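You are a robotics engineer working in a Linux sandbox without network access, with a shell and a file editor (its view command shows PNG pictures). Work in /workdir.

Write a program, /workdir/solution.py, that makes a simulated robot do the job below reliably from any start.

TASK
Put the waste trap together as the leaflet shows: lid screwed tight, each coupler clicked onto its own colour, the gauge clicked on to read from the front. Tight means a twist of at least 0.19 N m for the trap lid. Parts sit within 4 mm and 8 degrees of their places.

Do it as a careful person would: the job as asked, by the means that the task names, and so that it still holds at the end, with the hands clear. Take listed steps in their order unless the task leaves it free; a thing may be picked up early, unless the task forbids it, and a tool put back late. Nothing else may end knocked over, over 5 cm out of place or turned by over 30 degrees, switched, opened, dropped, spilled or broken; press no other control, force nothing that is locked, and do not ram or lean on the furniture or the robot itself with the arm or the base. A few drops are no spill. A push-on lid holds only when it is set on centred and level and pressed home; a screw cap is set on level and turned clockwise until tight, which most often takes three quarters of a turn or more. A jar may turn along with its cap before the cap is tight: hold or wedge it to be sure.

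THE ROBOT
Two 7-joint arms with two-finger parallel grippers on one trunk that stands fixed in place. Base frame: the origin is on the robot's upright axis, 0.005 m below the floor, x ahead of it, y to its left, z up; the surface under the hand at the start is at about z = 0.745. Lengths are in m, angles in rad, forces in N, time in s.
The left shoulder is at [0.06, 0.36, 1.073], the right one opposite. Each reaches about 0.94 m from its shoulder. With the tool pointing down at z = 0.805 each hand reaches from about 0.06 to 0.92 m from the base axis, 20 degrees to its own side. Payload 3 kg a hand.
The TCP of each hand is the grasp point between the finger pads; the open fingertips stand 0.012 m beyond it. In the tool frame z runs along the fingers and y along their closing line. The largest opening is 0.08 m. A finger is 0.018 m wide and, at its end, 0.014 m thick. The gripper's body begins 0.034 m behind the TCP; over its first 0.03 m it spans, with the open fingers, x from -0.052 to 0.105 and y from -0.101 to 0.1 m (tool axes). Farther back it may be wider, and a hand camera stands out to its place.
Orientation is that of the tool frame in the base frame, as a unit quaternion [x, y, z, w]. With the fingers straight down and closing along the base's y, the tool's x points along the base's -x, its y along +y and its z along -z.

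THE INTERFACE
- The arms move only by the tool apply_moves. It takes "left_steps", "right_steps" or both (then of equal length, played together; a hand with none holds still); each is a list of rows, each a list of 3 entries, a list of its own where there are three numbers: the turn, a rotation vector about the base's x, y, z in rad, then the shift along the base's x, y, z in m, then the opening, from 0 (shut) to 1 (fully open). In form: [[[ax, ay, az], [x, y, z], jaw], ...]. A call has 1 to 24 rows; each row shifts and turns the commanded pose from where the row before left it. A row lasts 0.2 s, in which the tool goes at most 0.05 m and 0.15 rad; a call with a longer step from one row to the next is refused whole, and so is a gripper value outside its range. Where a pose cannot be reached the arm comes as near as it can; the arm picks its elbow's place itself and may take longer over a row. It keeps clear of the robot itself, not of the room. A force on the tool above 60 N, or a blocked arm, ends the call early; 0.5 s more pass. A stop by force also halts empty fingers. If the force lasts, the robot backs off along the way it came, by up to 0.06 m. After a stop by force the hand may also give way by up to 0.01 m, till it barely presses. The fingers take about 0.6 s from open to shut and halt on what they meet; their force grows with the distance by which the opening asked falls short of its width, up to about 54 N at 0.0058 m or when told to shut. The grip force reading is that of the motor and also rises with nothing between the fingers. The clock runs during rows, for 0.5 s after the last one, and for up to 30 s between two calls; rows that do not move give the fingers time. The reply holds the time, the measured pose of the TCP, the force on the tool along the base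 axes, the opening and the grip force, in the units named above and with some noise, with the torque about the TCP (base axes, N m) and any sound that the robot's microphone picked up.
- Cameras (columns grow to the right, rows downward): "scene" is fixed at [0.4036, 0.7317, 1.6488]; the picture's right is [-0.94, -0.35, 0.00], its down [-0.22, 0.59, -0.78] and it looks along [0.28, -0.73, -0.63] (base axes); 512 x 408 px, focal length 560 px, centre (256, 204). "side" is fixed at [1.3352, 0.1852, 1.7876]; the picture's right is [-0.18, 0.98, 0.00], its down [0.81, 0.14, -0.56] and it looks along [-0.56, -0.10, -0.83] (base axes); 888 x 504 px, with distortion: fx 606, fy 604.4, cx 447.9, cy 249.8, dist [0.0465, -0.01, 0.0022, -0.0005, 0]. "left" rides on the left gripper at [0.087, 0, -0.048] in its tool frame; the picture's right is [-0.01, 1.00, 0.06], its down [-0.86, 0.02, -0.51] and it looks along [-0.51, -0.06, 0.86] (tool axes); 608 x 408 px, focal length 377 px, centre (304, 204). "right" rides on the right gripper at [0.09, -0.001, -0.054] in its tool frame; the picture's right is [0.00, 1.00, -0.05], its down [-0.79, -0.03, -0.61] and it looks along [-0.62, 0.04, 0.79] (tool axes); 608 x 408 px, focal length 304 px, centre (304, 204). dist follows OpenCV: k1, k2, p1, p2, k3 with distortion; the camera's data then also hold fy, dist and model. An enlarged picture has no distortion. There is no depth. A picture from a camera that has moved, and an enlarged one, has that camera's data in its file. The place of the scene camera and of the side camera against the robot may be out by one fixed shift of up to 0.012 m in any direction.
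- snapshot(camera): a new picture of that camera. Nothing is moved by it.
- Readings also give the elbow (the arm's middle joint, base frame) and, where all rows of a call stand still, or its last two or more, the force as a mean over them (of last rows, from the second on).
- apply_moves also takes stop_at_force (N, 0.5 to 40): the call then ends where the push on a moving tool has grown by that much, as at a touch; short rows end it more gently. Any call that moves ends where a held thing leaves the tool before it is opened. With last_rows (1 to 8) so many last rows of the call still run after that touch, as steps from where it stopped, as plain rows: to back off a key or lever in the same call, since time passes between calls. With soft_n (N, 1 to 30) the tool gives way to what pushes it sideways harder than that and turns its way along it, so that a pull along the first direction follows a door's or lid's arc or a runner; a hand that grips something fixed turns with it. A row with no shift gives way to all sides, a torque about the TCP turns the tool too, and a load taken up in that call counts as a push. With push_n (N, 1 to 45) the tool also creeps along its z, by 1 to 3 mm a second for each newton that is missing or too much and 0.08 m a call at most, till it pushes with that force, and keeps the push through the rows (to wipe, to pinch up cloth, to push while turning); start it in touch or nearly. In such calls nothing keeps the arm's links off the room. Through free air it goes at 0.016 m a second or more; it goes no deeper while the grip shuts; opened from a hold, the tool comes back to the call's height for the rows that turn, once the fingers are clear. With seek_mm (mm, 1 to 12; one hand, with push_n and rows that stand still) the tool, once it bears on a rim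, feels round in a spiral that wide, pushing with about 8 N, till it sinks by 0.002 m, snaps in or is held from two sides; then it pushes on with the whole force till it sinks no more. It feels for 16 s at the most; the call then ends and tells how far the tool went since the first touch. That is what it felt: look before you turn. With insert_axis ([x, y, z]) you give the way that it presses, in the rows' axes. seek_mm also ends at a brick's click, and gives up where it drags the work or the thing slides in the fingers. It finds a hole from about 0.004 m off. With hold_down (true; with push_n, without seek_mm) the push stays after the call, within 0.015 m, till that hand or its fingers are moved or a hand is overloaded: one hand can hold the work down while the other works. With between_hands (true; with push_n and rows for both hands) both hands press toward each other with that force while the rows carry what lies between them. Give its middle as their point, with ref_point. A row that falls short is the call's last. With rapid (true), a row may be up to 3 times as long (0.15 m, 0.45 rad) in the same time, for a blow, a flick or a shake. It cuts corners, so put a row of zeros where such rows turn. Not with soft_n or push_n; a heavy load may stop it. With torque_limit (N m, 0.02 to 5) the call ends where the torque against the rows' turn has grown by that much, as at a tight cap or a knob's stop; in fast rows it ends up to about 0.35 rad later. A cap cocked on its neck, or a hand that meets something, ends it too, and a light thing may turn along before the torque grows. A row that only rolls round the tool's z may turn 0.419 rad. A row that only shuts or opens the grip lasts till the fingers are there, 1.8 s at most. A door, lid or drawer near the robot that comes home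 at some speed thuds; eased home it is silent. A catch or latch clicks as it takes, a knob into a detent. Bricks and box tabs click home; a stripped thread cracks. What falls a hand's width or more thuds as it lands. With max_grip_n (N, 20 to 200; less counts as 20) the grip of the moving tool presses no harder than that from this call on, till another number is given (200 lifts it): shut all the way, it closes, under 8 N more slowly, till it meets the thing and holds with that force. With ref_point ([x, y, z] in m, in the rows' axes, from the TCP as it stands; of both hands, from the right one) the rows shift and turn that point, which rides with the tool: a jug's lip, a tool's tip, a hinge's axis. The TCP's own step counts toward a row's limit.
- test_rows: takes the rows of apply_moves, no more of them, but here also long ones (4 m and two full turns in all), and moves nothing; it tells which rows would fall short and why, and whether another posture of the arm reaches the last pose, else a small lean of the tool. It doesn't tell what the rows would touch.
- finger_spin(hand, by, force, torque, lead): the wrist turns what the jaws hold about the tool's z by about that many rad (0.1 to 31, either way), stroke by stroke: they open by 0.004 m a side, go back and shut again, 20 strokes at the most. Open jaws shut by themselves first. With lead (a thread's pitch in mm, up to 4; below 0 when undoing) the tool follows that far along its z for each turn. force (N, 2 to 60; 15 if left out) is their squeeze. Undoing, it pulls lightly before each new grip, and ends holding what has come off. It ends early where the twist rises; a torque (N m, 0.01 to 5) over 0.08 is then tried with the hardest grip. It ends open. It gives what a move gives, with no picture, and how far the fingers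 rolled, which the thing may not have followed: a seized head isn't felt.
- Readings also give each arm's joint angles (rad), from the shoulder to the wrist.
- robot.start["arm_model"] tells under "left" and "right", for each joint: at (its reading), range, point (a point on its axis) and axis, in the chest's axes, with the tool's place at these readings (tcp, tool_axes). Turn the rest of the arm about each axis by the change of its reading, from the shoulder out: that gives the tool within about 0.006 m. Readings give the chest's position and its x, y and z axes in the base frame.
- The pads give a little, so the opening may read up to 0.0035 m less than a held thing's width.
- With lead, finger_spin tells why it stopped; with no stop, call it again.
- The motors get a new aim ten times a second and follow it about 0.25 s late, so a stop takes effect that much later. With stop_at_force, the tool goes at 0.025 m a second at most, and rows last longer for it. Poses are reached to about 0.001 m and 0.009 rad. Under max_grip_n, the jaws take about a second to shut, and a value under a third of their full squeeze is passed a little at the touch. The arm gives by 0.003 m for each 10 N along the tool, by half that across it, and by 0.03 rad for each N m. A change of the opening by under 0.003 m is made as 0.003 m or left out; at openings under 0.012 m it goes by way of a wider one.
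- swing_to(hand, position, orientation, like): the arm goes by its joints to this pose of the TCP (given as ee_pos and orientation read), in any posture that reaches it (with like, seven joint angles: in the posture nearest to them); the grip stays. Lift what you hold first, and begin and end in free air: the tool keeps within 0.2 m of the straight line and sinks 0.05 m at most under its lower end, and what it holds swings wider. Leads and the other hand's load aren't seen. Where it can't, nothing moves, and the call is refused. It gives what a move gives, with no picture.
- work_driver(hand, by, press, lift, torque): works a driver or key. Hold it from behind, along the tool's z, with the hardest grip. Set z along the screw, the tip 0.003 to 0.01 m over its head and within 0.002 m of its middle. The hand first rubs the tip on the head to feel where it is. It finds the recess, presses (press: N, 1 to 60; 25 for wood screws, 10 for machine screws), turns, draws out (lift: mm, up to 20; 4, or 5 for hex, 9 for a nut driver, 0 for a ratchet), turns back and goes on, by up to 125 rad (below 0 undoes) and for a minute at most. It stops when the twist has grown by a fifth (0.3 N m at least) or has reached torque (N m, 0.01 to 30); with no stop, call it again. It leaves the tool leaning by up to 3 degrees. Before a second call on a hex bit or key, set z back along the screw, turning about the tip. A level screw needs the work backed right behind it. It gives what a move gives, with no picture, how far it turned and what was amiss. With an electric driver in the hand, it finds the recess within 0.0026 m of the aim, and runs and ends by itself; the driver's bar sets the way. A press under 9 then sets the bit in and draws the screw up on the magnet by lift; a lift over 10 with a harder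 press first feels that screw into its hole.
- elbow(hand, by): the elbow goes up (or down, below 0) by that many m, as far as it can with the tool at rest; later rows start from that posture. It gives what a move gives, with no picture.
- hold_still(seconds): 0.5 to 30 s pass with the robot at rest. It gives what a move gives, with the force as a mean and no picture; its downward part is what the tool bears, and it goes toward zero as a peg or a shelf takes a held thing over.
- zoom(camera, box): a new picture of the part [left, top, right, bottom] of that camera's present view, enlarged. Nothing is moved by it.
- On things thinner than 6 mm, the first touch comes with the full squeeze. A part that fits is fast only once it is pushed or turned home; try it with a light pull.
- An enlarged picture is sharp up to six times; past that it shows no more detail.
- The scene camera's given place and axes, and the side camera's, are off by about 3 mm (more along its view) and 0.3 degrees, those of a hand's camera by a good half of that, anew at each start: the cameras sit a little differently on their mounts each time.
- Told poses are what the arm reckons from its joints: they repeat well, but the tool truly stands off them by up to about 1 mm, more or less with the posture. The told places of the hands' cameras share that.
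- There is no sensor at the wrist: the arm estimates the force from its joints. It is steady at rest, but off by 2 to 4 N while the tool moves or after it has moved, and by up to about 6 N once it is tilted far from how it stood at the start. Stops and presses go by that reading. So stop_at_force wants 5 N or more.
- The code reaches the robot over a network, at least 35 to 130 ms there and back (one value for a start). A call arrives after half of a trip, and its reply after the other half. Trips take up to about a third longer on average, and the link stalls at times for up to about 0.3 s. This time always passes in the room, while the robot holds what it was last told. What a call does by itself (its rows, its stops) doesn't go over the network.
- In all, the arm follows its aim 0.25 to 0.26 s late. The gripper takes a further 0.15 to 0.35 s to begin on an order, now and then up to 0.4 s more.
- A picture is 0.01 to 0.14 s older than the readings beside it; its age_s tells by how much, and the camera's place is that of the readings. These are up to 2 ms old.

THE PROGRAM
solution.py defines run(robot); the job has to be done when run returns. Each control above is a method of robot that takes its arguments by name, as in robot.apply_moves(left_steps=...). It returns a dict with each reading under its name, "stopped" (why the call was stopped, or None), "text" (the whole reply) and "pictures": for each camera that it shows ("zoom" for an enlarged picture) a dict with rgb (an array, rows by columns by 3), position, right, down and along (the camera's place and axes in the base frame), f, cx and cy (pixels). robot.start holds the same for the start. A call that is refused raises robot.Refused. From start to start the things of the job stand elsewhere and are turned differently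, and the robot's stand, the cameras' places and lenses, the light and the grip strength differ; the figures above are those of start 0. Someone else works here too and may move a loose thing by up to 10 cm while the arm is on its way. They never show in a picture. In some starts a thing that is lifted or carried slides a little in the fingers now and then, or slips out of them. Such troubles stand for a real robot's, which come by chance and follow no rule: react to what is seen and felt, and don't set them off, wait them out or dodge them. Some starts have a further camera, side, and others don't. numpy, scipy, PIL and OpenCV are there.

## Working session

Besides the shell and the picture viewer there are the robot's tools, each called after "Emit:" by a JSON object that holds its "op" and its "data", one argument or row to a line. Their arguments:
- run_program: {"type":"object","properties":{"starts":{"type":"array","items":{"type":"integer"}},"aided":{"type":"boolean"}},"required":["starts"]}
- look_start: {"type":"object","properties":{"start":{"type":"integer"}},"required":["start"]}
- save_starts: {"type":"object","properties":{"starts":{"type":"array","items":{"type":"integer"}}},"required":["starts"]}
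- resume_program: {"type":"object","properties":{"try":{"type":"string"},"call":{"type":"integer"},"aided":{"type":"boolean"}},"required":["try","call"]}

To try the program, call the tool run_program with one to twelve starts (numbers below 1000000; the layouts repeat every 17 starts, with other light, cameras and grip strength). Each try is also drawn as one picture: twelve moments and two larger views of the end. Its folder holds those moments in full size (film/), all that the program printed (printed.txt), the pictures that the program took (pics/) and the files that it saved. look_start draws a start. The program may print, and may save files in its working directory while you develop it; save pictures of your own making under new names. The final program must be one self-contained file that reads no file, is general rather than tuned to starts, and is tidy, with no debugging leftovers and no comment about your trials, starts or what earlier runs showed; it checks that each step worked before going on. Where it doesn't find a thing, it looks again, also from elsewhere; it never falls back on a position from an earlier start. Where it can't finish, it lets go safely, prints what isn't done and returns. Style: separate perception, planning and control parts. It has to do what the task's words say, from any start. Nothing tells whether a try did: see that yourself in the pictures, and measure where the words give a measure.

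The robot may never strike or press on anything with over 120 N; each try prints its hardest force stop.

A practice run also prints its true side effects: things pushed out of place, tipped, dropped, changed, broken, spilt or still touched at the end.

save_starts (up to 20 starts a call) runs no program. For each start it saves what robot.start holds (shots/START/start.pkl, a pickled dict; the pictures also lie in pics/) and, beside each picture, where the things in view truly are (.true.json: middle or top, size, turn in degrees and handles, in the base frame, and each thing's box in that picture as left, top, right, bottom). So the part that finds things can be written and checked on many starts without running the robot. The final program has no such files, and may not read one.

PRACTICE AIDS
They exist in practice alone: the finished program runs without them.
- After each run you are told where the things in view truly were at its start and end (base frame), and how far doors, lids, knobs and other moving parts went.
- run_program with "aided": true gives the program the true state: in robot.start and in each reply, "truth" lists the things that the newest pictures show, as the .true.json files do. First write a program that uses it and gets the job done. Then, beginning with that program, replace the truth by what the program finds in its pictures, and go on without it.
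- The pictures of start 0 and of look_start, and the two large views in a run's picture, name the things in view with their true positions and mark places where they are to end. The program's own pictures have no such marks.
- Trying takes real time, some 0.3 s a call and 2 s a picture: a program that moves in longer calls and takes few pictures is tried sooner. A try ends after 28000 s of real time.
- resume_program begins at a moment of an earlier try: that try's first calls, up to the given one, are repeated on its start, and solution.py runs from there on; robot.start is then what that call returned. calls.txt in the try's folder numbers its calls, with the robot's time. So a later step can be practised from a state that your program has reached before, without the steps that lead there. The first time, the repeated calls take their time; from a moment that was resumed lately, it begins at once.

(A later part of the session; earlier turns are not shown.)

```bash
cd /workdir && cat dev/p7_job.py
```

```text
# ======================================================================================
# The job: keeping track of the parts, and the leaflet's steps
# ======================================================================================

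TABLE_GUESS = 0.74
OVERVIEWS = [(0.54, (0.16, 0.48)), (0.66, (0.03, 0.33, 0.6)), (0.45, (0.1, 0.42))]
EASIEST_FIRST = ("filter", "lid", "ball", "jar", "gauge", "basket", "holder",
                 "red coupler", "white coupler")
SURE = 0.45
SEATED = 4 * MM


class Scene:
    """Where the parts are, and the looks that keep this knowledge true."""

    def __init__(self, arms):
        self.arms, self.bodies, self.mounted = arms, {}, []
        self.table, self.scale = TABLE_GUESS, 1.0
        self.first_places, self.failed_grasps, self.imprint = [], [], None

    def others(self, *names):
        return [body for name, body in self.bodies.items() if name not in names]

    def room(self, *names):
        return Room(self.others(*names), self.table, self.failed_grasps)

    def seat(self, part, above=0.0):
        """The part's pose on its base, or this many nominal mm above that."""
        base, (x, z) = self.bodies[part.base], part.seat
        return standing(base.world(np.array([x, 0, z + above]) * MM), yaw_of(base.pose))

    def is_on_seat(self, part, body):
        """Whether the body stands on the part's seat, fastened or not."""
        off = inverse(self.seat(part)) @ body.pose
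        return (np.linalg.norm(off[:2, 3]) < part.play * MM and lean_of(off) < 0.14
                and abs(off[2, 3]) < SEATED + part.short * MM * bool(part.fastening))

    def park(self, arm):
        home = pose_of(tool_rotation(0.0), [0.5, 1.4 * SHOULDERS[arm.side][1], 1.1])
        if np.linalg.norm(arm.pose[:3, 3] - home[:3, 3]) > 0.06:
            arm.travel(home, self.room())

    def use(self, side):
        """The arm of this side, with the other one out of its way."""
        self.park(self.arms[SIDES[1 - SIDES.index(side)]])
        return self.arms[side]

    def overviews(self, x, ys):
        views = []
        for side in SIDES:
            arm = self.use(side)
            for y in np.copysign(ys, SHOULDERS[side][1]):
                arm.travel(pose_of(tool_rotation(0.0), [x, y, 1.1]), self.room())
                views.append(arm.snapshot())
        return views

    def attitudes(self, name, lean=0.0, height=TRAY_FLOOR):
        """A part at rest with this lean, in each heading that looks different."""
        body = Body(SHAPES[name], np.eye(4), self.scale)
        spot = UP * (self.table + height + {"holder": -4, "ball": 4}.get(name, 0) * MM)
        count = 24 if np.sin(lean) > 0.01 else body.shape.headings
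        span = np.pi / 2 if name == "jar" and not lean else 2 * np.pi
        yaws = -np.pi / 2 + span * ((np.arange(count) + 0.5) / count - 0.5)
        return [body.resting(spot, lean, yaw) for yaw in yaws]

    def views_around(self, arm, name, body, count):
        views = []
        for pose in poses_around(arm.side, arm.camera, body.middle, self.room(), count):
            arm.travel(shifted(pose, UP * max(0.0, self.table + 0.15 - pose[2, 3])), self.room())
            views.append(self.close_view(arm, name, replace(body, scale=1.3 * body.scale)))
        return views

    def calibrate(self, side, name):
        arm, body = self.use(side), self.bodies[name]
        views = self.views_around(arm, name, body, 6)
        found = calibrate(body, views, arm.mount)
        arm.mount.calibrated = found.quality > SURE
        if not arm.mount.calibrated:
            arm.mount.error = np.eye(4)
        return found

    def measure_kit(self, views):
        """Finds the table's height and the kit's scale on a part that is easy to tell."""
        finds = {name: find(self.attitudes(name), views, slack=0.01, growth=0.05)
                 for name in ("filter", "lid", "gauge")}
        for name in sorted(finds, key=lambda name: finds[name].quality < 1.4 * SURE):
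            if finds[name].quality > SURE:
                self.bodies[name] = finds[name].body
                found = self.calibrate(nearest_side(finds[name].body.middle), name)
                if found.quality > SURE:
                    self.bodies[name] = found.body
                    self.table, self.scale = found.body.pose[2, 3] - TRAY_FLOOR, found.body.scale
                    return True
                del self.bodies[name]
        return False

    def survey(self):
        views = []
        for viewpoints in OVERVIEWS:
            if len(self.bodies) < len(EASIEST_FIRST):
                views += self.overviews(*viewpoints)
                if self.bodies or self.measure_kit(views):
                    self.spot_parts(views)
        for side, arm in self.arms.items():
            marks = self.bodies.keys() & {"filter", "lid", "gauge", "red coupler"}
            for name in sorted(marks, key=lambda name: reach(side, self.bodies[name].middle)):
                if not arm.mount.calibrated:
                    self.calibrate(side, name)
        for name in EASIEST_FIRST:
            if name in self.bodies:
                self.update(name, refined(self.bodies[name], views).body.pose)
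            elif not self.search(name, views):
                raise Hopeless(f"the {name} is not to be found")
        self.first_places = [body.middle for body in self.others()]

    def spot_parts(self, views):
        """Notes the parts that the views show beyond doubt."""
        for name in EASIEST_FIRST:
            if name not in self.bodies:
                found = find(self.attitudes(name), views, self.others())
                if found.quality > 1.15 * SURE:
                    self.bodies[name] = found.body

    def with_riders(self, name):
        """The part and all that are mounted on it."""
        return [name] + [rider for part in self.mounted if part.base == name
                         for rider in self.with_riders(part.name)]

    def update(self, name, pose):
        """Notes a part's new pose; those whose height follows from the table's keep to it."""
        if name == "holder":
            pose = shifted(pose, UP * (self.table - pose[2, 3]))
        change = pose @ np.linalg.inv(self.bodies[name].pose)
        for each in self.with_riders(name):
            self.bodies[each] = self.bodies[each].at(change @ self.bodies[each].pose)

    def close_view(self, arm, name, body):
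        blockers = [] if body.shape is SHAPES["filter top"] else self.others(name)
        return arm.zoom(body, blockers + ([arm.held] if arm.load else []))

    def look(self, arm, name, views, looks="", **slack):
        """Adds a view of a part to the views, and finds from all of them just where it stands."""
        body = replace(self.bodies[name], shape=SHAPES[looks or name])
        view = self.close_view(arm, name, body)
        if views and not sightings_of(body, [view]):
            return
        views.append(view)
        found = refined(body, views, **slack)
        if min(found.presence, judge(found.body, [view]).presence / 0.7) < SURE:
            raise Trouble(f"the {name} is not where it was expected")
        self.update(name, found.body.pose)

    def note_load(self, arm):
        """Remembers how the part looks as it has just been gripped."""
        view = arm.zoom(arm.held)
        arm.held = fit(arm.held, [view], pinched(arm.pose, 0.6 * MM, 0.4 * MM, 0.004)).body
        self.imprint = imprint_of(arm.held, view)

    def look_at_load(self, arm):
        """Finds out whether the part has slid in the fingers, and by how much."""
        body, views = replace(arm.held, shape=self.imprint), [arm.zoom(arm.held)]
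        still = judge(body, views)
        slid = fit(body, views, pinched(arm.pose, 3 * MM, 5 * MM, 0.1), 1200)
        if max(still.edges, slid.edges) < 0.8 * SURE:
            raise Trouble("it does not sit in the fingers as expected")
        if slid.edges > still.edges + 0.1:
            arm.held = arm.held.at(slid.body.pose)

    def glances(self, name):
        """Two wide views of where a part was last."""
        point = self.bodies[name].middle
        arm, views = self.use(nearest_side(point)), []
        for aside in (0.09, -0.09):
            rotation = tool_rotation(bearing(arm.side, point))
            arm.hover(viewing_pose(arm.camera, rotation, point, 0.36, aside), self.room())
            views.append(arm.snapshot(self.others(name)))
        return views

    def inspect(self, name, guess):
        """Looks from several sides whether a part is about where it is guessed, level or not."""
        views = self.views_around(self.use(nearest_side(guess.middle)), name, guess, 4)
        found = settled(guess, views)
        if len(views) < 2 or found.presence < SURE:
            return False
        self.bodies.setdefault(name, found.body)
        self.update(name, found.body.pose)
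        return True

    def search(self, name, views):
        """Looks for a part in the views, upright first, and inspects what it most likely is."""
        taken = self.others(*self.with_riders(name))
        for view in views:
            view.blockers[1:] = taken
        rounds = [[(0.0, TRAY_FLOOR)]]
        if name != "holder":
            leans = TOPPLED_LEANS[:0] if name == "ball" else TOPPLED_LEANS
            rounds += [[(lean, height) for lean in [0.0, *leans]]
                       for height in (TRAY_FLOOR / 2, HOLDER_TOP * MM * self.scale)]
        for rests in rounds:
            finds = [find(self.attitudes(name, *rest), views, taken) for rest in rests]
            for found in sorted(finds, key=lambda each: 0.02 * lean_of(each.body.pose) - each.quality)[:3]:
                if found.quality > 0.8 * SURE and self.inspect(name, found.body):
                    return True
        return False

    def relocate(self, name):
        """Finds a part again: around its last place first, then all over the table."""
        views = self.glances(name)
        found = refined(self.bodies[name], views)
        if found.quality > 0.8 * SURE and self.inspect(name, found.body) or self.search(name, views):
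            return
        if not any(self.search(name, self.overviews(*viewpoints)) for viewpoints in OVERVIEWS):
            raise Hopeless(f"the {name} is not to be found")

    def free_spots(self, name):
        """Bare places among the parts where this one can be put down, roomy ones first."""
        views, room, spots = self.overviews(*OVERVIEWS[0]), self.room(name), []
        radius = self.bodies[name].shape.radius * self.scale
        places = spots_between(self.first_places, self.table + TRAY_FLOOR)
        for margin, spot in itertools.product((0.05, 0.025), places):
            apart = all(np.linalg.norm(spot - other) > 0.05 for other in spots)
            roomy = room.tree.query(spot[:2])[0] > radius + margin
            if apart and roomy and is_bare(spot, radius + 0.008, views):
                spots.append(spot)
        return sorted(spots, key=farthest_reach)[:10]


THREAD_PITCH = 2.7 * MM
HOLD_DOWN = 18.0
TIGHT = 0.3


class Job:
    """The leaflet's steps, each with its check and with the way back from what can go wrong."""

    def __init__(self, robot):
        self.link = Link(robot)
        self.arms = {side: Arm(self.link, side) for side in SIDES}
        self.scene = Scene(self.arms)
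        self.fastened, self.presses, self.taken_from = set(), Counter(), None

    def plan(self, part):
        scene = self.scene
        body, seat, room = scene.bodies[part.name], scene.seat(part, part.short), scene.room(part.name)
        if lean_of(body.pose) > TOPPLED:
            transfer = plan_righting(part, body, room, scene.free_spots(part.name))
        else:
            transfer = plan_direct(part, body, seat, room)
            if transfer.cost > 1.2:
                relay = plan_relay(part, body, seat, room, scene.free_spots(part.name))
                transfer = relay if relay.cost + 0.5 < transfer.cost else transfer
        if np.isinf(transfer.cost):
            raise Hopeless(f"no arm can bring the {part.name} to its place")
        return transfer

    def reach_for(self, arm, grasp):
        """Lowers the open fingers to a grasp, or to just above a tray's rim that is in their way."""
        gap = arm.lower(grasp)
        if gap > 6 * MM:
            raise Trouble("the fingers met something")
        if gap > 2 * MM or arm.push > 0.7 * TOUCH_FORCE:
            arm.rise(1.5 * MM)

    def take(self, part, transfer):
        """Grips a part and gives the arm, or None if a close look calls for a new plan."""
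        scene, name, views = self.scene, part.name, []
        arm, body = scene.use(transfer.side), scene.bodies[name]
        planned = transfer.grasp(part, body)
        scene.failed_grasps.append(planned)
        arm.open(opening_for(part, body.scale))
        arm.hover(planned @ standing([0, 0.045, -0.08]), scene.room())
        scene.look(arm, name, views)
        grasp = transfer.grasp(part, scene.bodies[name])
        if np.linalg.norm(rotvec_of(grasp[:3, :3] @ planned[:3, :3].T)) > 0.12:
            scene.failed_grasps.pop()
            return None
        over_top = body.cloud[:, 2].max() + 0.01 - Hand(arm.width).lowest(grasp)[1]
        arm.travel(shifted(grasp, UP * over_top), scene.room())
        scene.look(arm, name, views)
        self.reach_for(arm, transfer.grasp(part, scene.bodies[name]))
        scene.look(arm, name, views)
        arm.close(part.squeeze)
        if abs(arm.width - (part.girth * body.scale - 3) * MM) > 7 * MM:
            raise Trouble("the fingers did not close on it")
        scene.failed_grasps.pop()
        self.taken_from = scene.bodies[name].pose
        arm.carry(scene.bodies.pop(name))
        scene.note_load(arm)
        return arm

    def let_go(self, arm, name):
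        if arm.load:
            fall = (arm.held.pose[2, 3] - self.scene.table - TRAY_FLOOR) * arm.slipped
            self.scene.bodies[name] = arm.held.at(shifted(arm.held.pose, -UP * fall))
        arm.release()
        if name == "lid" and not arm.slipped:
            self.peel_off_lid(arm)
        arm.slipped = False
        arm.rise(0.05)

    def peel_off_lid(self, arm):
        """Makes sure that neither of the opened fingers is caught on the lid's wall."""
        for angle in (0.08, 0.16, -0.16, 0.2, -0.2):
            lid = self.scene.bodies["lid"]
            found = refined(lid, [self.scene.close_view(arm, "lid", lid)], shift=5 * MM, lean=0.05)
            aside = abs(apply(inverse(arm.pose), found.body.middle)[1])
            if found.presence < SURE or arm.width / 2 - aside > lid.shape.radius * lid.scale + 3 * MM:
                return
            arm.rock(angle)
        raise Hopeless("a finger is caught on the lid")

    def set_down(self, arm, part, place):
        goal = place @ inverse(arm.load.pose)
        arm.travel(shifted(goal, UP * max(0.03, arm.pose[2, 3] - goal[2, 3])), self.scene.room())
        with suppress(Trouble):
            self.scene.look_at_load(arm)
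        goal = place @ inverse(arm.load.pose)
        arm.move([shifted(goal, UP * (arm.pose[2, 3] - goal[2, 3]))])
        arm.lower(shifted(goal, -UP * 0.01))
        self.let_go(arm, part.name)

    def insert(self, arm, part):
        scene, views = self.scene, []
        base = "holder" if part.base == "jar" else part.base
        seat = plan_put(arm.side, part, arm.load, scene.seat(part, part.short), scene.room())
        if seat is None:
            raise Trouble("the arm cannot bring it to its place as it is held")
        if part.name == "lid":
            seat = shifted(seat, (scene.bodies["basket"].middle - seat[:3, 3]) * [0.6, 0.6, 0])
        spin = inverse(scene.seat(part, part.short)) @ seat

        def goal(above):
            return scene.seat(part, above) @ spin @ inverse(arm.load.pose)

        for aside in (0.05, -0.05):
            pose = goal(part.entry + 40)
            arm.hover(shifted(pose, aside * pose[:3, 1]), scene.room())
            scene.look(arm, base, views)
        for _ in range(2):
            arm.travel(goal(part.entry + 14), scene.room())
            scene.look(arm, base, views)
            scene.look_at_load(arm)
            arm.move([goal(part.entry + 4)], pace=0.01)
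            self.link.sounds.clear()
            if arm.feel_down(goal(part.short - 4), 7 * MM):
                return
        raise Trouble("it does not go in")

    def click(self, arm, part):
        self.presses[part.name] += 1
        if self.presses[part.name] > 3:
            raise Hopeless(f"the {part.name} does not click")
        for force in range(12, 54, 5):
            arm.press(force)
            if any("snap" in sound or "click" in sound for sound in self.link.sounds):
                return self.fastened.add(part.name)
        raise Trouble("it did not click")

    def twist_lid(self, arm, angle, **options):
        """Turns the gripped lid clockwise about its axis; tells whether that was cut short."""
        axis, pose = self.scene.bodies["lid"].middle, arm.pose
        angles = np.linspace(0, angle, 2 + int(angle / 0.065))[1:]
        stopped = arm.follow([shifted(turned_about(pose, -UP * each, axis), -UP * THREAD_PITCH * each / 2 / np.pi)
                              for each in angles], **options)
        self.scene.update("lid", arm.pose @ inverse(pose) @ self.scene.bodies["lid"].pose)
        return stopped

    def stroke(self, arm, length):
        """Turns the lid, bearing down so that the holder stays; tells the twist at the end."""
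        end = wound_yaw(arm.side, arm.pose) - length
        for _ in range(12):
            left = wound_yaw(arm.side, arm.pose) - end
            if left < 0.1:
                break
            arm.press(HOLD_DOWN)
            idle = arm.twist
            stopped = self.twist_lid(arm, min(left, 1.4), torque_limit=TIGHT)
            if stopped or arm.twist - idle > TIGHT:
                arm.press(HOLD_DOWN)
                idle = arm.twist if stopped else idle
                for _ in range(6):
                    if arm.twist - idle < 1.7 * TIGHT:
                        self.twist_lid(arm, 0.015)
                if arm.twist - idle > TIGHT:
                    loaded = arm.twist
                    arm.release()
                    return loaded - arm.twist
        return 0.0

    def screw(self, part):
        scene, turned = self.scene, 0.0
        while turned < 10 * np.pi:
            lid = scene.bodies["lid"]
            scene.update("lid", standing(lid.pose[:3, 3], yaw_of(lid.pose)))
            transfer, length = plan_stroke(part, scene.bodies["lid"], scene.room("lid"))
            if not length:
                raise Hopeless("no arm can turn the lid")
            arm, views = scene.use(transfer.side), []
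            grasp = transfer.grasp(part, scene.bodies["lid"])
            arm.open(0.08)
            for aside in (0.05, 0.0):
                arm.hover(shifted(grasp, aside * grasp[:3, 1]), scene.room())
                scene.look(arm, "lid", views, rise=3 * MM)
            if arm.lower(transfer.grasp(part, scene.bodies["lid"])) > 3 * MM:
                raise Trouble("the fingers met something")
            arm.close(part.squeeze)
            twist = self.stroke(arm, length)
            self.let_go(arm, "lid")
            turned += length
            if twist > TIGHT:
                print(f"The lid is tight with {twist:.2f} N m.")
                return self.fastened.add("lid")
        raise Hopeless("the lid does not get tight")

    def bring(self, part):
        """Takes a part to its seat, or to a stopover on the way there."""
        transfer = self.plan(part)
        arm = self.take(part, transfer)
        if arm and transfer.stopover is not None:
            self.set_down(arm, part, transfer.stopover)
            self.scene.relocate(part.name)
        elif arm:
            self.insert(arm, part)
            if part.fastening == "click" and arm.pose[2, 2] < -0.73:
                self.click(arm, part)
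            self.let_go(arm, part.name)
            if not part.fastening:
                self.scene.update(part.name, self.scene.seat(part))

    def fasten(self, part):
        """Screws or clicks home a part that stands on its seat."""
        if part.fastening == "screw":
            return self.screw(part)
        body = self.scene.bodies[part.name]
        arm = self.take(part, plan_direct(part, body, body.pose, self.scene.room(part.name)))
        if not arm:
            raise Trouble("it stands turned")
        self.link.sounds.clear()
        self.click(arm, part)
        self.let_go(arm, part.name)

    def check(self, part):
        scene, views = self.scene, []
        point = scene.bodies[part.name].middle
        arm = min(self.arms.values(), key=lambda each: np.linalg.norm(each.pose[:3, 3] - point))
        slack = dict(shift=max(3, part.play / 2) * MM, rise=3 * MM)
        scene.look(arm, part.name, views, part.looks, **slack)
        arm.hover(shifted(arm.pose, 0.05 * arm.pose[:3, 1]), scene.room())
        scene.look(arm, part.name, views, part.looks, **slack)
        off = inverse(scene.seat(part)) @ scene.bodies[part.name].pose
        turned = part.keyed and abs(yaw_of(off)) > 0.12
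        if turned or off[2, 3] > SEATED or not scene.is_on_seat(part, scene.bodies[part.name]):
            raise Trouble("it does not sit right")
        if not part.fastening:
            scene.update(part.name, scene.seat(part) @ standing(off[:3, 3] * [0.7, 0.7, 0]))

    def free_hands(self, part):
        """Lets go of the part: where it is if it rests there, else back where it came from."""
        for arm in self.arms.values():
            if arm.load and not arm.slipped and not self.scene.is_on_seat(part, arm.held):
                arm.relax()
                self.set_down(arm, part, self.taken_from)
            elif arm.jaw == 0:
                self.let_go(arm, part.name)

    def recover(self, part):
        """Frees the hands and finds out how things stand now."""
        scene = self.scene
        self.free_hands(part)
        scene.relocate("holder")
        body, seat = scene.bodies[part.name], scene.seat(part, part.short / 2 * bool(part.fastening))
        if np.linalg.norm((body.pose - seat)[:2, 3]) < 0.06:
            seated = Body(SHAPES[part.looks or part.name], standing(seat[:3, 3], yaw_of(body.pose)), body.scale)
            if scene.inspect(part.name, seated):
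                return
        scene.relocate(part.name)

    def mount(self, part):
        scene, troubled = self.scene, False
        for _ in range(12):
            try:
                if troubled:
                    self.recover(part)
                troubled = False
                if part.name not in self.fastened and not scene.is_on_seat(part, scene.bodies[part.name]):
                    self.bring(part)
                if part.name in self.fastened or scene.is_on_seat(part, scene.bodies[part.name]):
                    if part.fastening and part.name not in self.fastened:
                        self.fasten(part)
                    self.check(part)
                    return scene.mounted.append(part)
            except Hopeless:
                raise
            except Trouble as trouble:
                print(f"{part.name}: {trouble}")
                troubled = True
        raise Hopeless(f"the {part.name} would not go on")

    def finish(self):
        """Leaves the hands empty and clear of the work, and tells how far the job got."""
        undone = LEAFLET[len(self.scene.mounted):]
        for part in undone[:1] * 2:
            with suppress(Trouble):
                self.free_hands(part)
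        for arm in self.arms.values():
            with suppress(Trouble):
                self.scene.park(arm)
        print(f"Not done: {', '.join(part.name for part in undone)}." if undone else
              "The waste trap is together.")


def run(robot):
    job = Job(robot)
    try:
        job.scene.survey()
        for part in LEAFLET:
            job.mount(part)
    except Trouble as trouble:
        print(f"Stopped: {trouble}")
    finally:
        job.finish()
```

```bash
cd /workdir && cat dev/p5_planning.py dev/p6_control.py
```

```text
# ======================================================================================
# Planning: which arm takes a part, how the hand stands, and by which way it goes
# ======================================================================================

SIDES = ("left", "right")
SHOULDERS = {"left": np.array([0.06, 0.36, 1.073]), "right": np.array([0.06, -0.36, 1.073])}
UPPER_ARM, FOREARM, WRIST_OFFSET, TOOL_LENGTH = 0.327, 0.392, 0.088, 0.207
STRETCH, LEAST_BEND = 0.713, -0.25
ROLL_MIDDLE, ROLL_PLAY = {"left": -0.785, "right": 0.785}, 2.7
HAND = [Block(22, 102, -60, -34), Block(32, 102, -125, -60), Block(12, 18, -88, -45, x=-40),
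        Block(24, 22, -100, -38, x=90), Block(30, 20, -125, -75, x=60),
        Block(52, 72, -220, -120, y=-18)]
SPINS = np.linspace(0, 2 * np.pi, 36, False)
TILTS = np.linspace(-3.1, 3.1, 63)
GRIPS = np.array([[pose_of(tool_rotation(spin, tilt), np.zeros(3)) for spin in SPINS] for tilt in TILTS])
TRAY_FLOOR, TRAY_RIM = 4 * MM, 13 * MM
TOPPLED = 0.11


def corner(first, second, opposite):
    """The angle of a triangle between two of its sides."""
    return np.arccos(np.clip((first ** 2 + second ** 2 - opposite ** 2) / (2 * first * second), -1, 1))


class Posture:
    """How an arm stands, elbow up, with its tool at a pose."""

    def __init__(self, side, pose):
        along, camera = pose[:3, 2], pose[:3, 0]
        flange = pose[:3, 3] - TOOL_LENGTH * along - SHOULDERS[side]
        inward = -unit(flange - (flange @ along) * along)
        self.side, self.wrist = side, flange + WRIST_OFFSET * inward
        self.span = np.linalg.norm(self.wrist)
        self.bend = np.arccos(along @ self.wrist / self.span) - corner(FOREARM, self.span, UPPER_ARM)
        off_middle = wrap(np.arctan2(inward @ pose[:3, 1], inward @ camera) - ROLL_MIDDLE[side])
        self.roll = ROLL_MIDDLE[side] + off_middle
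        possible = abs(off_middle) < ROLL_PLAY and self.bend > LEAST_BEND
        self.spare = STRETCH - self.span if possible else -np.inf

    @property
    def joints(self):
        mirror = -1 if self.side == "left" else 1
        shoulder = np.arccos(self.wrist[2] / self.span) - corner(UPPER_ARM, self.span, FOREARM)
        elbow = np.pi - corner(UPPER_ARM, FOREARM, self.span)
        return np.array([mirror * heading(self.wrist), shoulder - 0.255, 0, elbow + 0.467, 0,
                         self.bend - 0.212, -mirror * self.roll])


def bearing(side, point):
    return heading(point - SHOULDERS[side])


def reach(side, point):
    return np.linalg.norm(point - SHOULDERS[side])


def nearest_side(point):
    return min(SIDES, key=lambda side: reach(side, point))


def wound_yaw(side, pose):
    """The tool's yaw, counted so that the way between two yaws avoids the wrist's stop."""
    about = bearing(side, pose[:3, 3]) + Posture(side, pose).roll
    return about + wrap(heading(pose[:3, 1]) - np.pi / 2 - about)


def within_reach(side, pose):
    """The pose, drawn toward the shoulder as far as the arm needs."""
    for _ in range(3):
        spare = Posture(side, pose).spare
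        if -np.inf < spare < 0:
            pose = shifted(pose, (spare - MM) * unit((pose[:3, 3] - SHOULDERS[side]) * [1, 1, 0]))
    return pose


class Hand:
    """The room that a hand takes at one opening."""

    def __init__(self, width):
        blocks = HAND + finger_blocks(width)
        self.shape = Shape(blocks)
        self.bounds = np.array([block.bounds for block in blocks], np.float32)
        self.corners = np.array([list(itertools.product(*bounds.T)) for bounds in self.bounds])

    def gaps(self, pose, points):
        """How near the points come to the hand's body, and to its fingers."""
        points = apply(inverse(pose), points).T.astype(np.float32)
        beyond = points - np.clip(points, self.bounds[:, 0, :, None], self.bounds[:, 1, :, None])
        gaps = np.sqrt((beyond ** 2).sum(1).min(1, initial=1.0))
        return gaps[:len(HAND)].min(), gaps[len(HAND):].min()

    def lowest(self, pose):
        """The height of the lowest point of the hand's body, and of its fingers."""
        heights = apply(pose, self.corners)[..., 2].min(1)
        return heights[:len(HAND)].min(), heights[len(HAND):].min()


class Room:
    """What the hand has to keep clear of."""

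    def __init__(self, bodies, table, failed_grasps):
        self.points = np.vstack([np.empty((0, 3))] + [body.cloud for body in bodies])
        self.table, self.failed_grasps = table, failed_grasps
        self.tree = cKDTree(self.points[:, :2])

    def warning(self, pose):
        """How much a tool pose is like those that could not be taken."""
        return sum((pose[:3, 1] @ other[:3, 1]) ** 8 * (1 + (pose[:3, 0] @ other[:3, 0] > 0.98))
                   for other in self.failed_grasps if np.linalg.norm((pose - other)[:3, 3]) < 0.02)

    def around(self, point):
        return self.points[self.tree.query_ball_point(point[:2], 0.17)]

    @cached_property
    def skyline(self):
        """For each centimetre of the table, the height of what stands there or close by."""
        heights = np.full((200, 200), self.table + TRAY_RIM)
        np.maximum.at(heights, self.cells(self.points), self.points[:, 2])
        return cv2.dilate(heights, np.ones((5, 5)))

    @staticmethod
    def cells(points):
        return tuple(np.clip(100 * points[:, :2] + [0, 100], 0, 199).astype(int).T)

    def headroom(self, points):
        return (points[:, 2] - self.skyline[self.cells(points)]).min()


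def route(side, start, goal, bulk, room, margin):
    """Waypoints up, over everything and to above the goal, for these points in the tool frame."""
    swing = wound_yaw(side, goal) - wound_yaw(side, start)
    rest = rotvec_of(turn(-UP * swing) @ goal[:3, :3] @ start[:3, :3].T)
    shift = goal[:3, 3] - start[:3, 3]
    count = 1 + int(max(np.hypot(swing, np.linalg.norm(rest)) / 0.13, np.linalg.norm(shift) / 0.035))
    path = [within_reach(side, pose_of(turn(UP * swing * share) @ turn(rest * share) @ start[:3, :3],
                                       start[:3, 3] + shift * share))
            for share in np.linspace(0, 1, count + 1)]
    level = max(pose[2, 3] - room.headroom(apply(pose, bulk)) for pose in path) + margin
    return [shifted(pose, UP * max(0.0, level - pose[2, 3])) for pose in path]


def viewing_pose(camera, rotation, point, distance, aside=0.0):
    """The tool pose from which its camera has the point at this distance and this far aside."""
    return pose_of(rotation, point - rotation @ apply(camera, [aside, 0, distance]))


def poses_around(side, camera, point, room, count):
    """Tool poses for views of a point from sides that differ as much as the arm allows."""
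    bulk, poses = Hand(0.08).shape.cloud, []
    for index, (roll, tilt) in enumerate(itertools.product(np.linspace(-1.6, 1.6, 9), (-0.35, 0, 0.3))):
        rotation = tool_rotation(bearing(side, point) + roll, tilt)
        pose = viewing_pose(camera, rotation, point, 0.2, 0.06 * (-1) ** index)
        pose = shifted(pose, UP * max(0.0, 0.02 - room.headroom(apply(pose, bulk))))
        if Posture(side, pose).spare > 0:
            poses.append(pose)
    chosen = poses[:1]
    while 0 < len(chosen) < min(count, len(poses)):
        chosen.append(max(poses, key=lambda pose: min(np.linalg.norm(pose - other) for other in chosen)))
    return sorted(chosen, key=lambda pose: wound_yaw(side, pose))


def opening_for(part, scale):
    return min(0.08, (part.girth * scale + 20) * MM)


def grasps_on(part, body):
    """The tool poses that grip a body, by tilt and by spin, with the fingertips off the ground."""
    from_top = part.tips * body.scale + 11 * np.cos(TILTS) + 9 * np.abs(np.sin(TILTS))
    grips = GRIPS.copy()
    grips[..., 2, 3] = np.where(np.abs(TILTS) < 1.8, from_top, 18)[:, None] * MM
    poses = body.pose @ grips
    fingers = Hand(opening_for(part, body.scale)).corners[len(HAND):].reshape(-1, 3)
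    lowest = (poses[..., 2, :3] @ fingers.T).min(-1) + poses[..., 2, 3]
    lift = np.maximum(0, body.cloud[:, 2].min() + 2 * MM - lowest)
    poses[..., :3, 3] += lift[..., None] * (UP - poses[..., :3, 1] * poses[..., 2:3, 1])
    return poses


def pose_costs(side, poses, part, body, room, slant=0.15):
    """How awkward each tool pose is for holding a body.

    The cost is infinite where the pose cannot be taken, or where its closing line slants too much.
    """
    hand, others, own = Hand(opening_for(part, body.scale)), room.around(body.middle), body.cloud
    costs = np.full(poses.shape[:-2], np.inf)
    off_axis = np.linalg.norm(body.local(poses[..., :3, 3])[..., :2], axis=-1)
    usable = (np.abs(poses[..., 2, 1]) < slant) & (poses[..., 2, 2] < -0.55) & (off_axis < 12 * MM)
    for index in zip(*np.nonzero(usable)):
        pose = poses[index]
        posture = Posture(side, pose)
        if posture.spare < 0:
            continue
        (body_gap, finger_gap), body_low = hand.gaps(pose, others), hand.lowest(pose)[0]
        gap = min(body_gap, 3.5 * finger_gap, 2 * hand.gaps(pose, own)[0],
                  0.6 * (body_low - room.table - TRAY_FLOOR))
        if gap > 2 * MM:
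            costs[index] = (2 * max(0.0, 1 - gap / 0.015) ** 2 + room.warning(pose)
                            + 0.3 * max(0.0, 1 - posture.spare / 0.015) + 0.01 * abs(posture.roll)
                            + 2 * (1 + pose[2, 2]) + 0.3 * max(0.0, -pose[2, 0]) + 3 * abs(pose[2, 1]))
    return costs


def grip_costs(side, part, body, room, slant=0.15):
    """The cost of each grip on a body, by tilt and by spin."""
    squareness = np.maximum(0, 1 - np.abs(np.sin(TILTS[:, None])) / 0.29) ** 2
    return pose_costs(side, grasps_on(part, body), part, body, room, slant) + part.catches * squareness


@dataclass
class Transfer:
    """One arm takes a part with a grip and brings it to its seat or to a stopover."""
    cost: float = np.inf
    side: str = ""
    grip: tuple = ()
    stopover: np.ndarray = None

    def grasp(self, part, body):
        return grasps_on(part, body)[self.grip]


def cheapest(transfers):
    return min(transfers, key=lambda transfer: transfer.cost, default=Transfer())


def join(side, taking, putting, keyed):
    """The best grip for both ends of a way."""
    costs = taking + (putting if keyed else putting.min(1, keepdims=True))
    return Transfer(costs.min(), side, np.unravel_index(costs.argmin(), costs.shape))


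def plan_direct(part, body, seat, room):
    return cheapest(join(side, grip_costs(side, part, body, room),
                         grip_costs(side, part, body.at(seat), room), part.keyed) for side in SIDES)


def plan_relay(part, body, seat, room, spots):
    """The first leg of the best way that leads over one of the spots, for a new grip there."""
    taking = {side: grip_costs(side, part, body, room) for side in SIDES}
    putting = {side: grip_costs(side, part, body.at(seat), room) for side in SIDES}
    transfers = []
    for spot in spots:
        there = {side: grip_costs(side, part, body.at(standing(spot)), room) for side in SIDES}
        for index, yaw in enumerate(SPINS):
            turned = {side: np.roll(there[side], -index, axis=1) for side in SIDES}
            first = cheapest(join(side, taking[side], turned[side], True) for side in SIDES)
            second = cheapest(join(side, turned[side], putting[side], part.keyed) for side in SIDES)
            transfers.append(replace(first, cost=first.cost + second.cost, stopover=standing(spot, yaw)))
    return cheapest(transfers)


def plan_righting(part, body, room, spots):
    """The first leg of the best way to stand a toppled part up, laying it down anew if need be."""
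    def releases(spot, lean, yaw, onward):
        """The ways to let go so that the part tips into this attitude."""
        poses = [(body.resting(spot, lean + tip, yaw).pose, onward + 4 * tip) for tip in (0, 0.14, 0.26, 0.36)]
        return [(side, pose, cost + grip_costs(side, part, body.at(pose), room, 0.01))
                for pose, cost in poses for side in SIDES if np.isfinite(cost)]

    def leg(start, ends, slant=0.55):
        taking = {side: grip_costs(side, part, start, room, slant) for side in SIDES}
        return cheapest(replace(join(side, taking[side], putting, False), stopover=pose)
                        for side, pose, putting in ends)

    places = list(itertools.product(spots, SPINS[::3]))
    upright = [end for spot, yaw in places for end in releases(spot, 0.12, yaw, 0.0)]
    best = leg(body, upright)
    if best.cost < 5:
        return best
    lying = []
    for spot, yaw in places:
        onward = leg(body.resting(spot, np.pi / 2, yaw), upright, 0.01).cost
        lying += releases(spot, np.pi / 2, yaw, onward + 1)
    return cheapest([best, leg(body, lying)])


def plan_put(side, part, load, seat, room):
    """The seat, turned as suits the hand best where the part allows; load is in the tool frame."""
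    seats = [seat @ standing(np.zeros(3), spin) for spin in (SPINS[:1] if part.keyed else SPINS)]
    costs = pose_costs(side, np.array(seats) @ inverse(load.pose), part, load.at(seat), room)
    return seats[costs.argmin()] if np.isfinite(costs.min()) else None


def plan_stroke(part, lid, room):
    """The arm and grip that can turn the lid farthest clockwise, and by how much."""
    best, longest, step = Transfer(), 0.0, SPINS[1]
    for side in SIDES:
        costs = grip_costs(side, part, lid, room)
        for tilt, spin in zip(*np.nonzero(np.isfinite(costs))):
            ahead = np.append(costs[tilt, spin - np.arange(25)], np.inf)
            length = (np.isinf(ahead).argmax() - 1) * step
            cost = 4 * ahead[np.isfinite(ahead)].mean() + 2 / (length + 0.01)
            if length > 0 and cost < best.cost:
                best, longest = Transfer(cost, side, (tilt, spin)), length
    return best, longest


def farthest_reach(spot):
    return max(reach(side, spot) for side in SIDES)


def spots_between(points, level):
    """Places among the points, those that both arms reach best first."""
    hull = cv2.convexHull(np.array(points, np.float32)[:, :2].copy())
    spots = [np.array([x, y, level])
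             for x, y in itertools.product(*(np.arange(low, high, 0.015) for low, high in WORK_AREA))
             if cv2.pointPolygonTest(hull, (x, y), True) > -0.04]
    return sorted(spots, key=farthest_reach)


# ======================================================================================
# Control: moves, grips and pictures of one arm
# ======================================================================================

COMPLIANCE = 0.55 * MM
TOUCH_FORCE = 7.0


class Link:
    """The calls to the robot, with its newest readings and the sounds that it has heard."""

    def __init__(self, robot):
        self.robot, self.readings, self.sounds = robot, robot.start, []

    def call(self, control, **arguments):
        try:
            reply = getattr(self.robot, control)(**arguments)
        except self.robot.Refused as refusal:
            raise Trouble(f"{control} was refused: {refusal}") from refusal
        if "left_ee_pos" in reply:
            self.readings = reply
        self.sounds += [line for line in reply["text"].splitlines() if line.startswith("heard")]
        return reply


class Arm:
    def __init__(self, link, side):
        self.link, self.side, self.mount = link, side, Mount()
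        self.camera = inverse(self.pose) @ View(link.readings["pictures"][side], self.mount).told
        self.aim = self.pose[:3, 3]
        self.jaw, self.tare, self.bumps = 1.0, 0.0, 0
        self.load, self.load_width, self.slipped = None, 0.0, False

    def reading(self, name):
        return self.link.readings[f"{self.side}_{name}"]

    @property
    def pose(self):
        return pose_of(Rotation.from_quat(self.reading("orientation")).as_matrix(),
                       self.reading("ee_pos"))

    @property
    def width(self):
        return self.reading("width")

    @property
    def push(self):
        return self.reading("contact_force")[2] - self.tare

    @property
    def twist(self):
        return self.reading("moment")[2]

    @property
    def held(self):
        return self.load.at(self.pose @ self.load.pose)

    @held.setter
    def held(self, body):
        self.load = body.at(inverse(self.pose) @ body.pose)

    @property
    def bulk(self):
        return np.vstack([Hand(self.width).shape.cloud] + ([self.load.cloud] if self.load else []))

    def play(self, steps, **options):
        """Plays (turn, shift) steps, and tells why they were cut short, if they were."""
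        for first in range(0, len(steps), 24):
            rows = [[list(map(float, rotvec)), list(map(float, shift)), self.jaw]
                    for rotvec, shift in steps[first:first + 24]]
            reply = self.link.call("apply_moves", **{f"{self.side}_steps": rows}, **options)
            self.aim = self.aim + np.sum([row[1] for row in rows], axis=0)
            if reply["stopped"] or "out of reach" in reply["text"]:
                strain = self.push * COMPLIANCE if self.push > TOUCH_FORCE else 0.0
                self.aim = self.pose[:3, 3] - UP * strain
            self.mind_load(reply)
            if reply["stopped"]:
                return reply["stopped"]
        return None

    def mind_load(self, reply):
        if self.load and not self.slipped:
            self.slipped = "left the tool" in reply["text"] or self.width < self.load_width - 8 * MM
            if self.slipped:
                raise Trouble("it slipped out of the fingers")

    def follow(self, poses, pace=0.04, turn_pace=0.14, **options):
        steps = []
        for last, pose in zip([self.pose] + poses, poses):
            rotvec, shift = rotvec_of(pose[:3, :3] @ last[:3, :3].T), pose[:3, 3] - last[:3, 3]
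            count = 1 + int(max(np.linalg.norm(rotvec) / turn_pace, np.linalg.norm(shift) / pace,
                                -shift[2] / 0.02))
            steps += [(rotvec / count, shift / count)] * count
        return self.play(steps + [np.zeros((2, 3))], **options)

    def move(self, poses, **options):
        """A move through free air."""
        stopped = self.follow(poses, **options)
        self.bumps += bool(stopped)
        if stopped and self.bumps > 1:
            raise Hopeless(f"the {self.side} arm keeps meeting something")
        if stopped or np.linalg.norm(self.pose[:3, 3] - poses[-1][:3, 3]) > 0.01:
            raise Trouble(stopped or "the arm fell short")
        self.aim = self.pose[:3, 3]

    def swing(self, goal):
        reply = self.link.call("swing_to", hand=self.side, position=goal[:3, 3].tolist(),
                               orientation=Rotation.from_matrix(goal[:3, :3]).as_quat().tolist(),
                               like=Posture(self.side, goal).joints.tolist())
        self.aim = self.pose[:3, 3]
        self.mind_load(reply)
        if reply["stopped"]:
            raise Trouble(reply["stopped"])

    def travel(self, goal, room):
        """Goes over everything to the goal: by the joints where a straight way may twist the arm."""
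        goal = within_reach(self.side, goal)
        path = route(self.side, self.pose, goal, self.bulk, room, 0.015)
        joints = np.array([Posture(self.side, pose).joints for pose in path])
        if joints[:, 1].min() < 0.15 or abs(self.reading("joint angles")[0] - joints[0, 0]) > 0.9:
            path = route(self.side, self.pose, goal, self.bulk, room, 0.06)
            if path[0][2, 3] > self.pose[2, 3] + MM:
                self.move(path[:1])
            self.swing(path[-1])
            path = []
        if path or self.pose[2, 3] > goal[2, 3] + 2 * MM:
            self.move(path + [goal])

    def hover(self, goal, room):
        """Travels to the goal, or to as far above it as it takes to stay over everything."""
        goal = within_reach(self.side, goal)
        self.travel(shifted(goal, UP * max(0.0, 0.015 - room.headroom(apply(goal, self.bulk)))), room)

    def rise(self, height):
        self.move([shifted(self.pose, UP * height)], pace=0.02)

    def lower(self, goal):
        """Goes down slowly and stops at a touch; tells how far above the goal that was."""
        self.tare, self.aim = self.tare + self.push, self.pose[:3, 3]
        self.follow([goal], pace=3 * MM, stop_at_force=TOUCH_FORCE)
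        return self.pose[2, 3] - goal[2, 3]

    def press(self, force):
        """Bears down, aiming toward the shoulder by as much as the arm bends away from it."""
        way = -UP - 0.23 * unit((self.pose[:3, 3] - SHOULDERS[self.side]) * [1, 1, 0])
        depth = np.clip((force - self.push) * COMPLIANCE, -9 * MM, 9 * MM)
        self.follow([shifted(self.pose, depth * way)], pace=3 * MM)

    def seek(self):
        """Feels round for the opening that the load rests beside."""
        self.play([np.zeros((2, 3))] * 2, push_n=10, seek_mm=3, insert_axis=[0.0, 0.0, -1.0])
        self.aim = self.pose[:3, 3] - UP * max(0.0, self.push) * COMPLIANCE

    def feel_down(self, goal, slack):
        """Lowers the load, feeling for the way past each rim; tells whether it got near the goal."""
        gap = self.lower(goal)
        for _ in range(2):
            if gap > slack:
                self.seek()
                self.relax()
                gap = self.lower(shifted(self.pose, UP * (goal[2, 3] - self.pose[2, 3])))
        self.relax()
        return gap <= slack

    def rock(self, angle):
        """Bears down and rocks from one finger to the other, which peels off a caught pad."""
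        self.press(15)
        self.follow([turned_about(self.pose, each * self.pose[:3, 0], self.pose[:3, 3])
                     for each in (angle, -angle, 0)], turn_pace=0.08)
        self.relax()

    def relax(self):
        """Takes back the part of the aim that only strains the arm."""
        strain = self.pose[:3, 3] - self.aim
        if np.linalg.norm(strain) > 1.5 * MM:
            self.follow([shifted(self.pose, strain)], pace=0.01)

    def open(self, width):
        self.jaw, self.load = min(1.0, float(width) / 0.08), None
        self.play([np.zeros((2, 3))])

    def release(self):
        if self.jaw == 0:
            self.relax()
            self.open(self.width + 0.014)

    def close(self, squeeze):
        self.jaw = 0.0
        self.play([np.zeros((2, 3))] * 2, max_grip_n=squeeze)

    def carry(self, body):
        """Takes note that the fingers, which centre and square what they grip, hold this body."""
        in_hand = inverse(self.pose) @ body.pose
        in_hand = turned_about(in_hand, np.cross([0, in_hand[1, 2], 0], in_hand[:3, 2]), np.zeros(3))
        self.load = body.at(shifted(in_hand, [0, -in_hand[1, 3], 0]))
        self.load_width, self.slipped = self.width, False

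    def view_of(self, picture, blockers):
        return View(picture, self.mount, [Body(Shape(finger_blocks(self.width)), self.pose), *blockers])

    def snapshot(self, blockers=()):
        return self.view_of(self.link.call("snapshot", camera=self.side)["pictures"][self.side], blockers)

    def zoom(self, body, blockers=()):
        """An enlarged picture of where the body should be."""
        lens = View(self.link.robot.start["pictures"][self.side], self.mount)
        lens.told = self.pose @ self.camera
        pixels = np.clip(lens.project(body.cloud), 0, lens.size)
        span = np.ptp(pixels, axis=0) + 0.03 / lens.pixel_size(body.middle)
        half = lens.size / 2 * np.clip((span / lens.size).max(), 0.2, 1.0)
        middle = np.clip((pixels.min(0) + pixels.max(0)) / 2, half, lens.size - half)
        box = np.round([*(middle - half), *(middle + half)]).astype(int).tolist()
        return self.view_of(self.link.call("zoom", camera=self.side, box=box)["pictures"]["zoom"], blockers)
```

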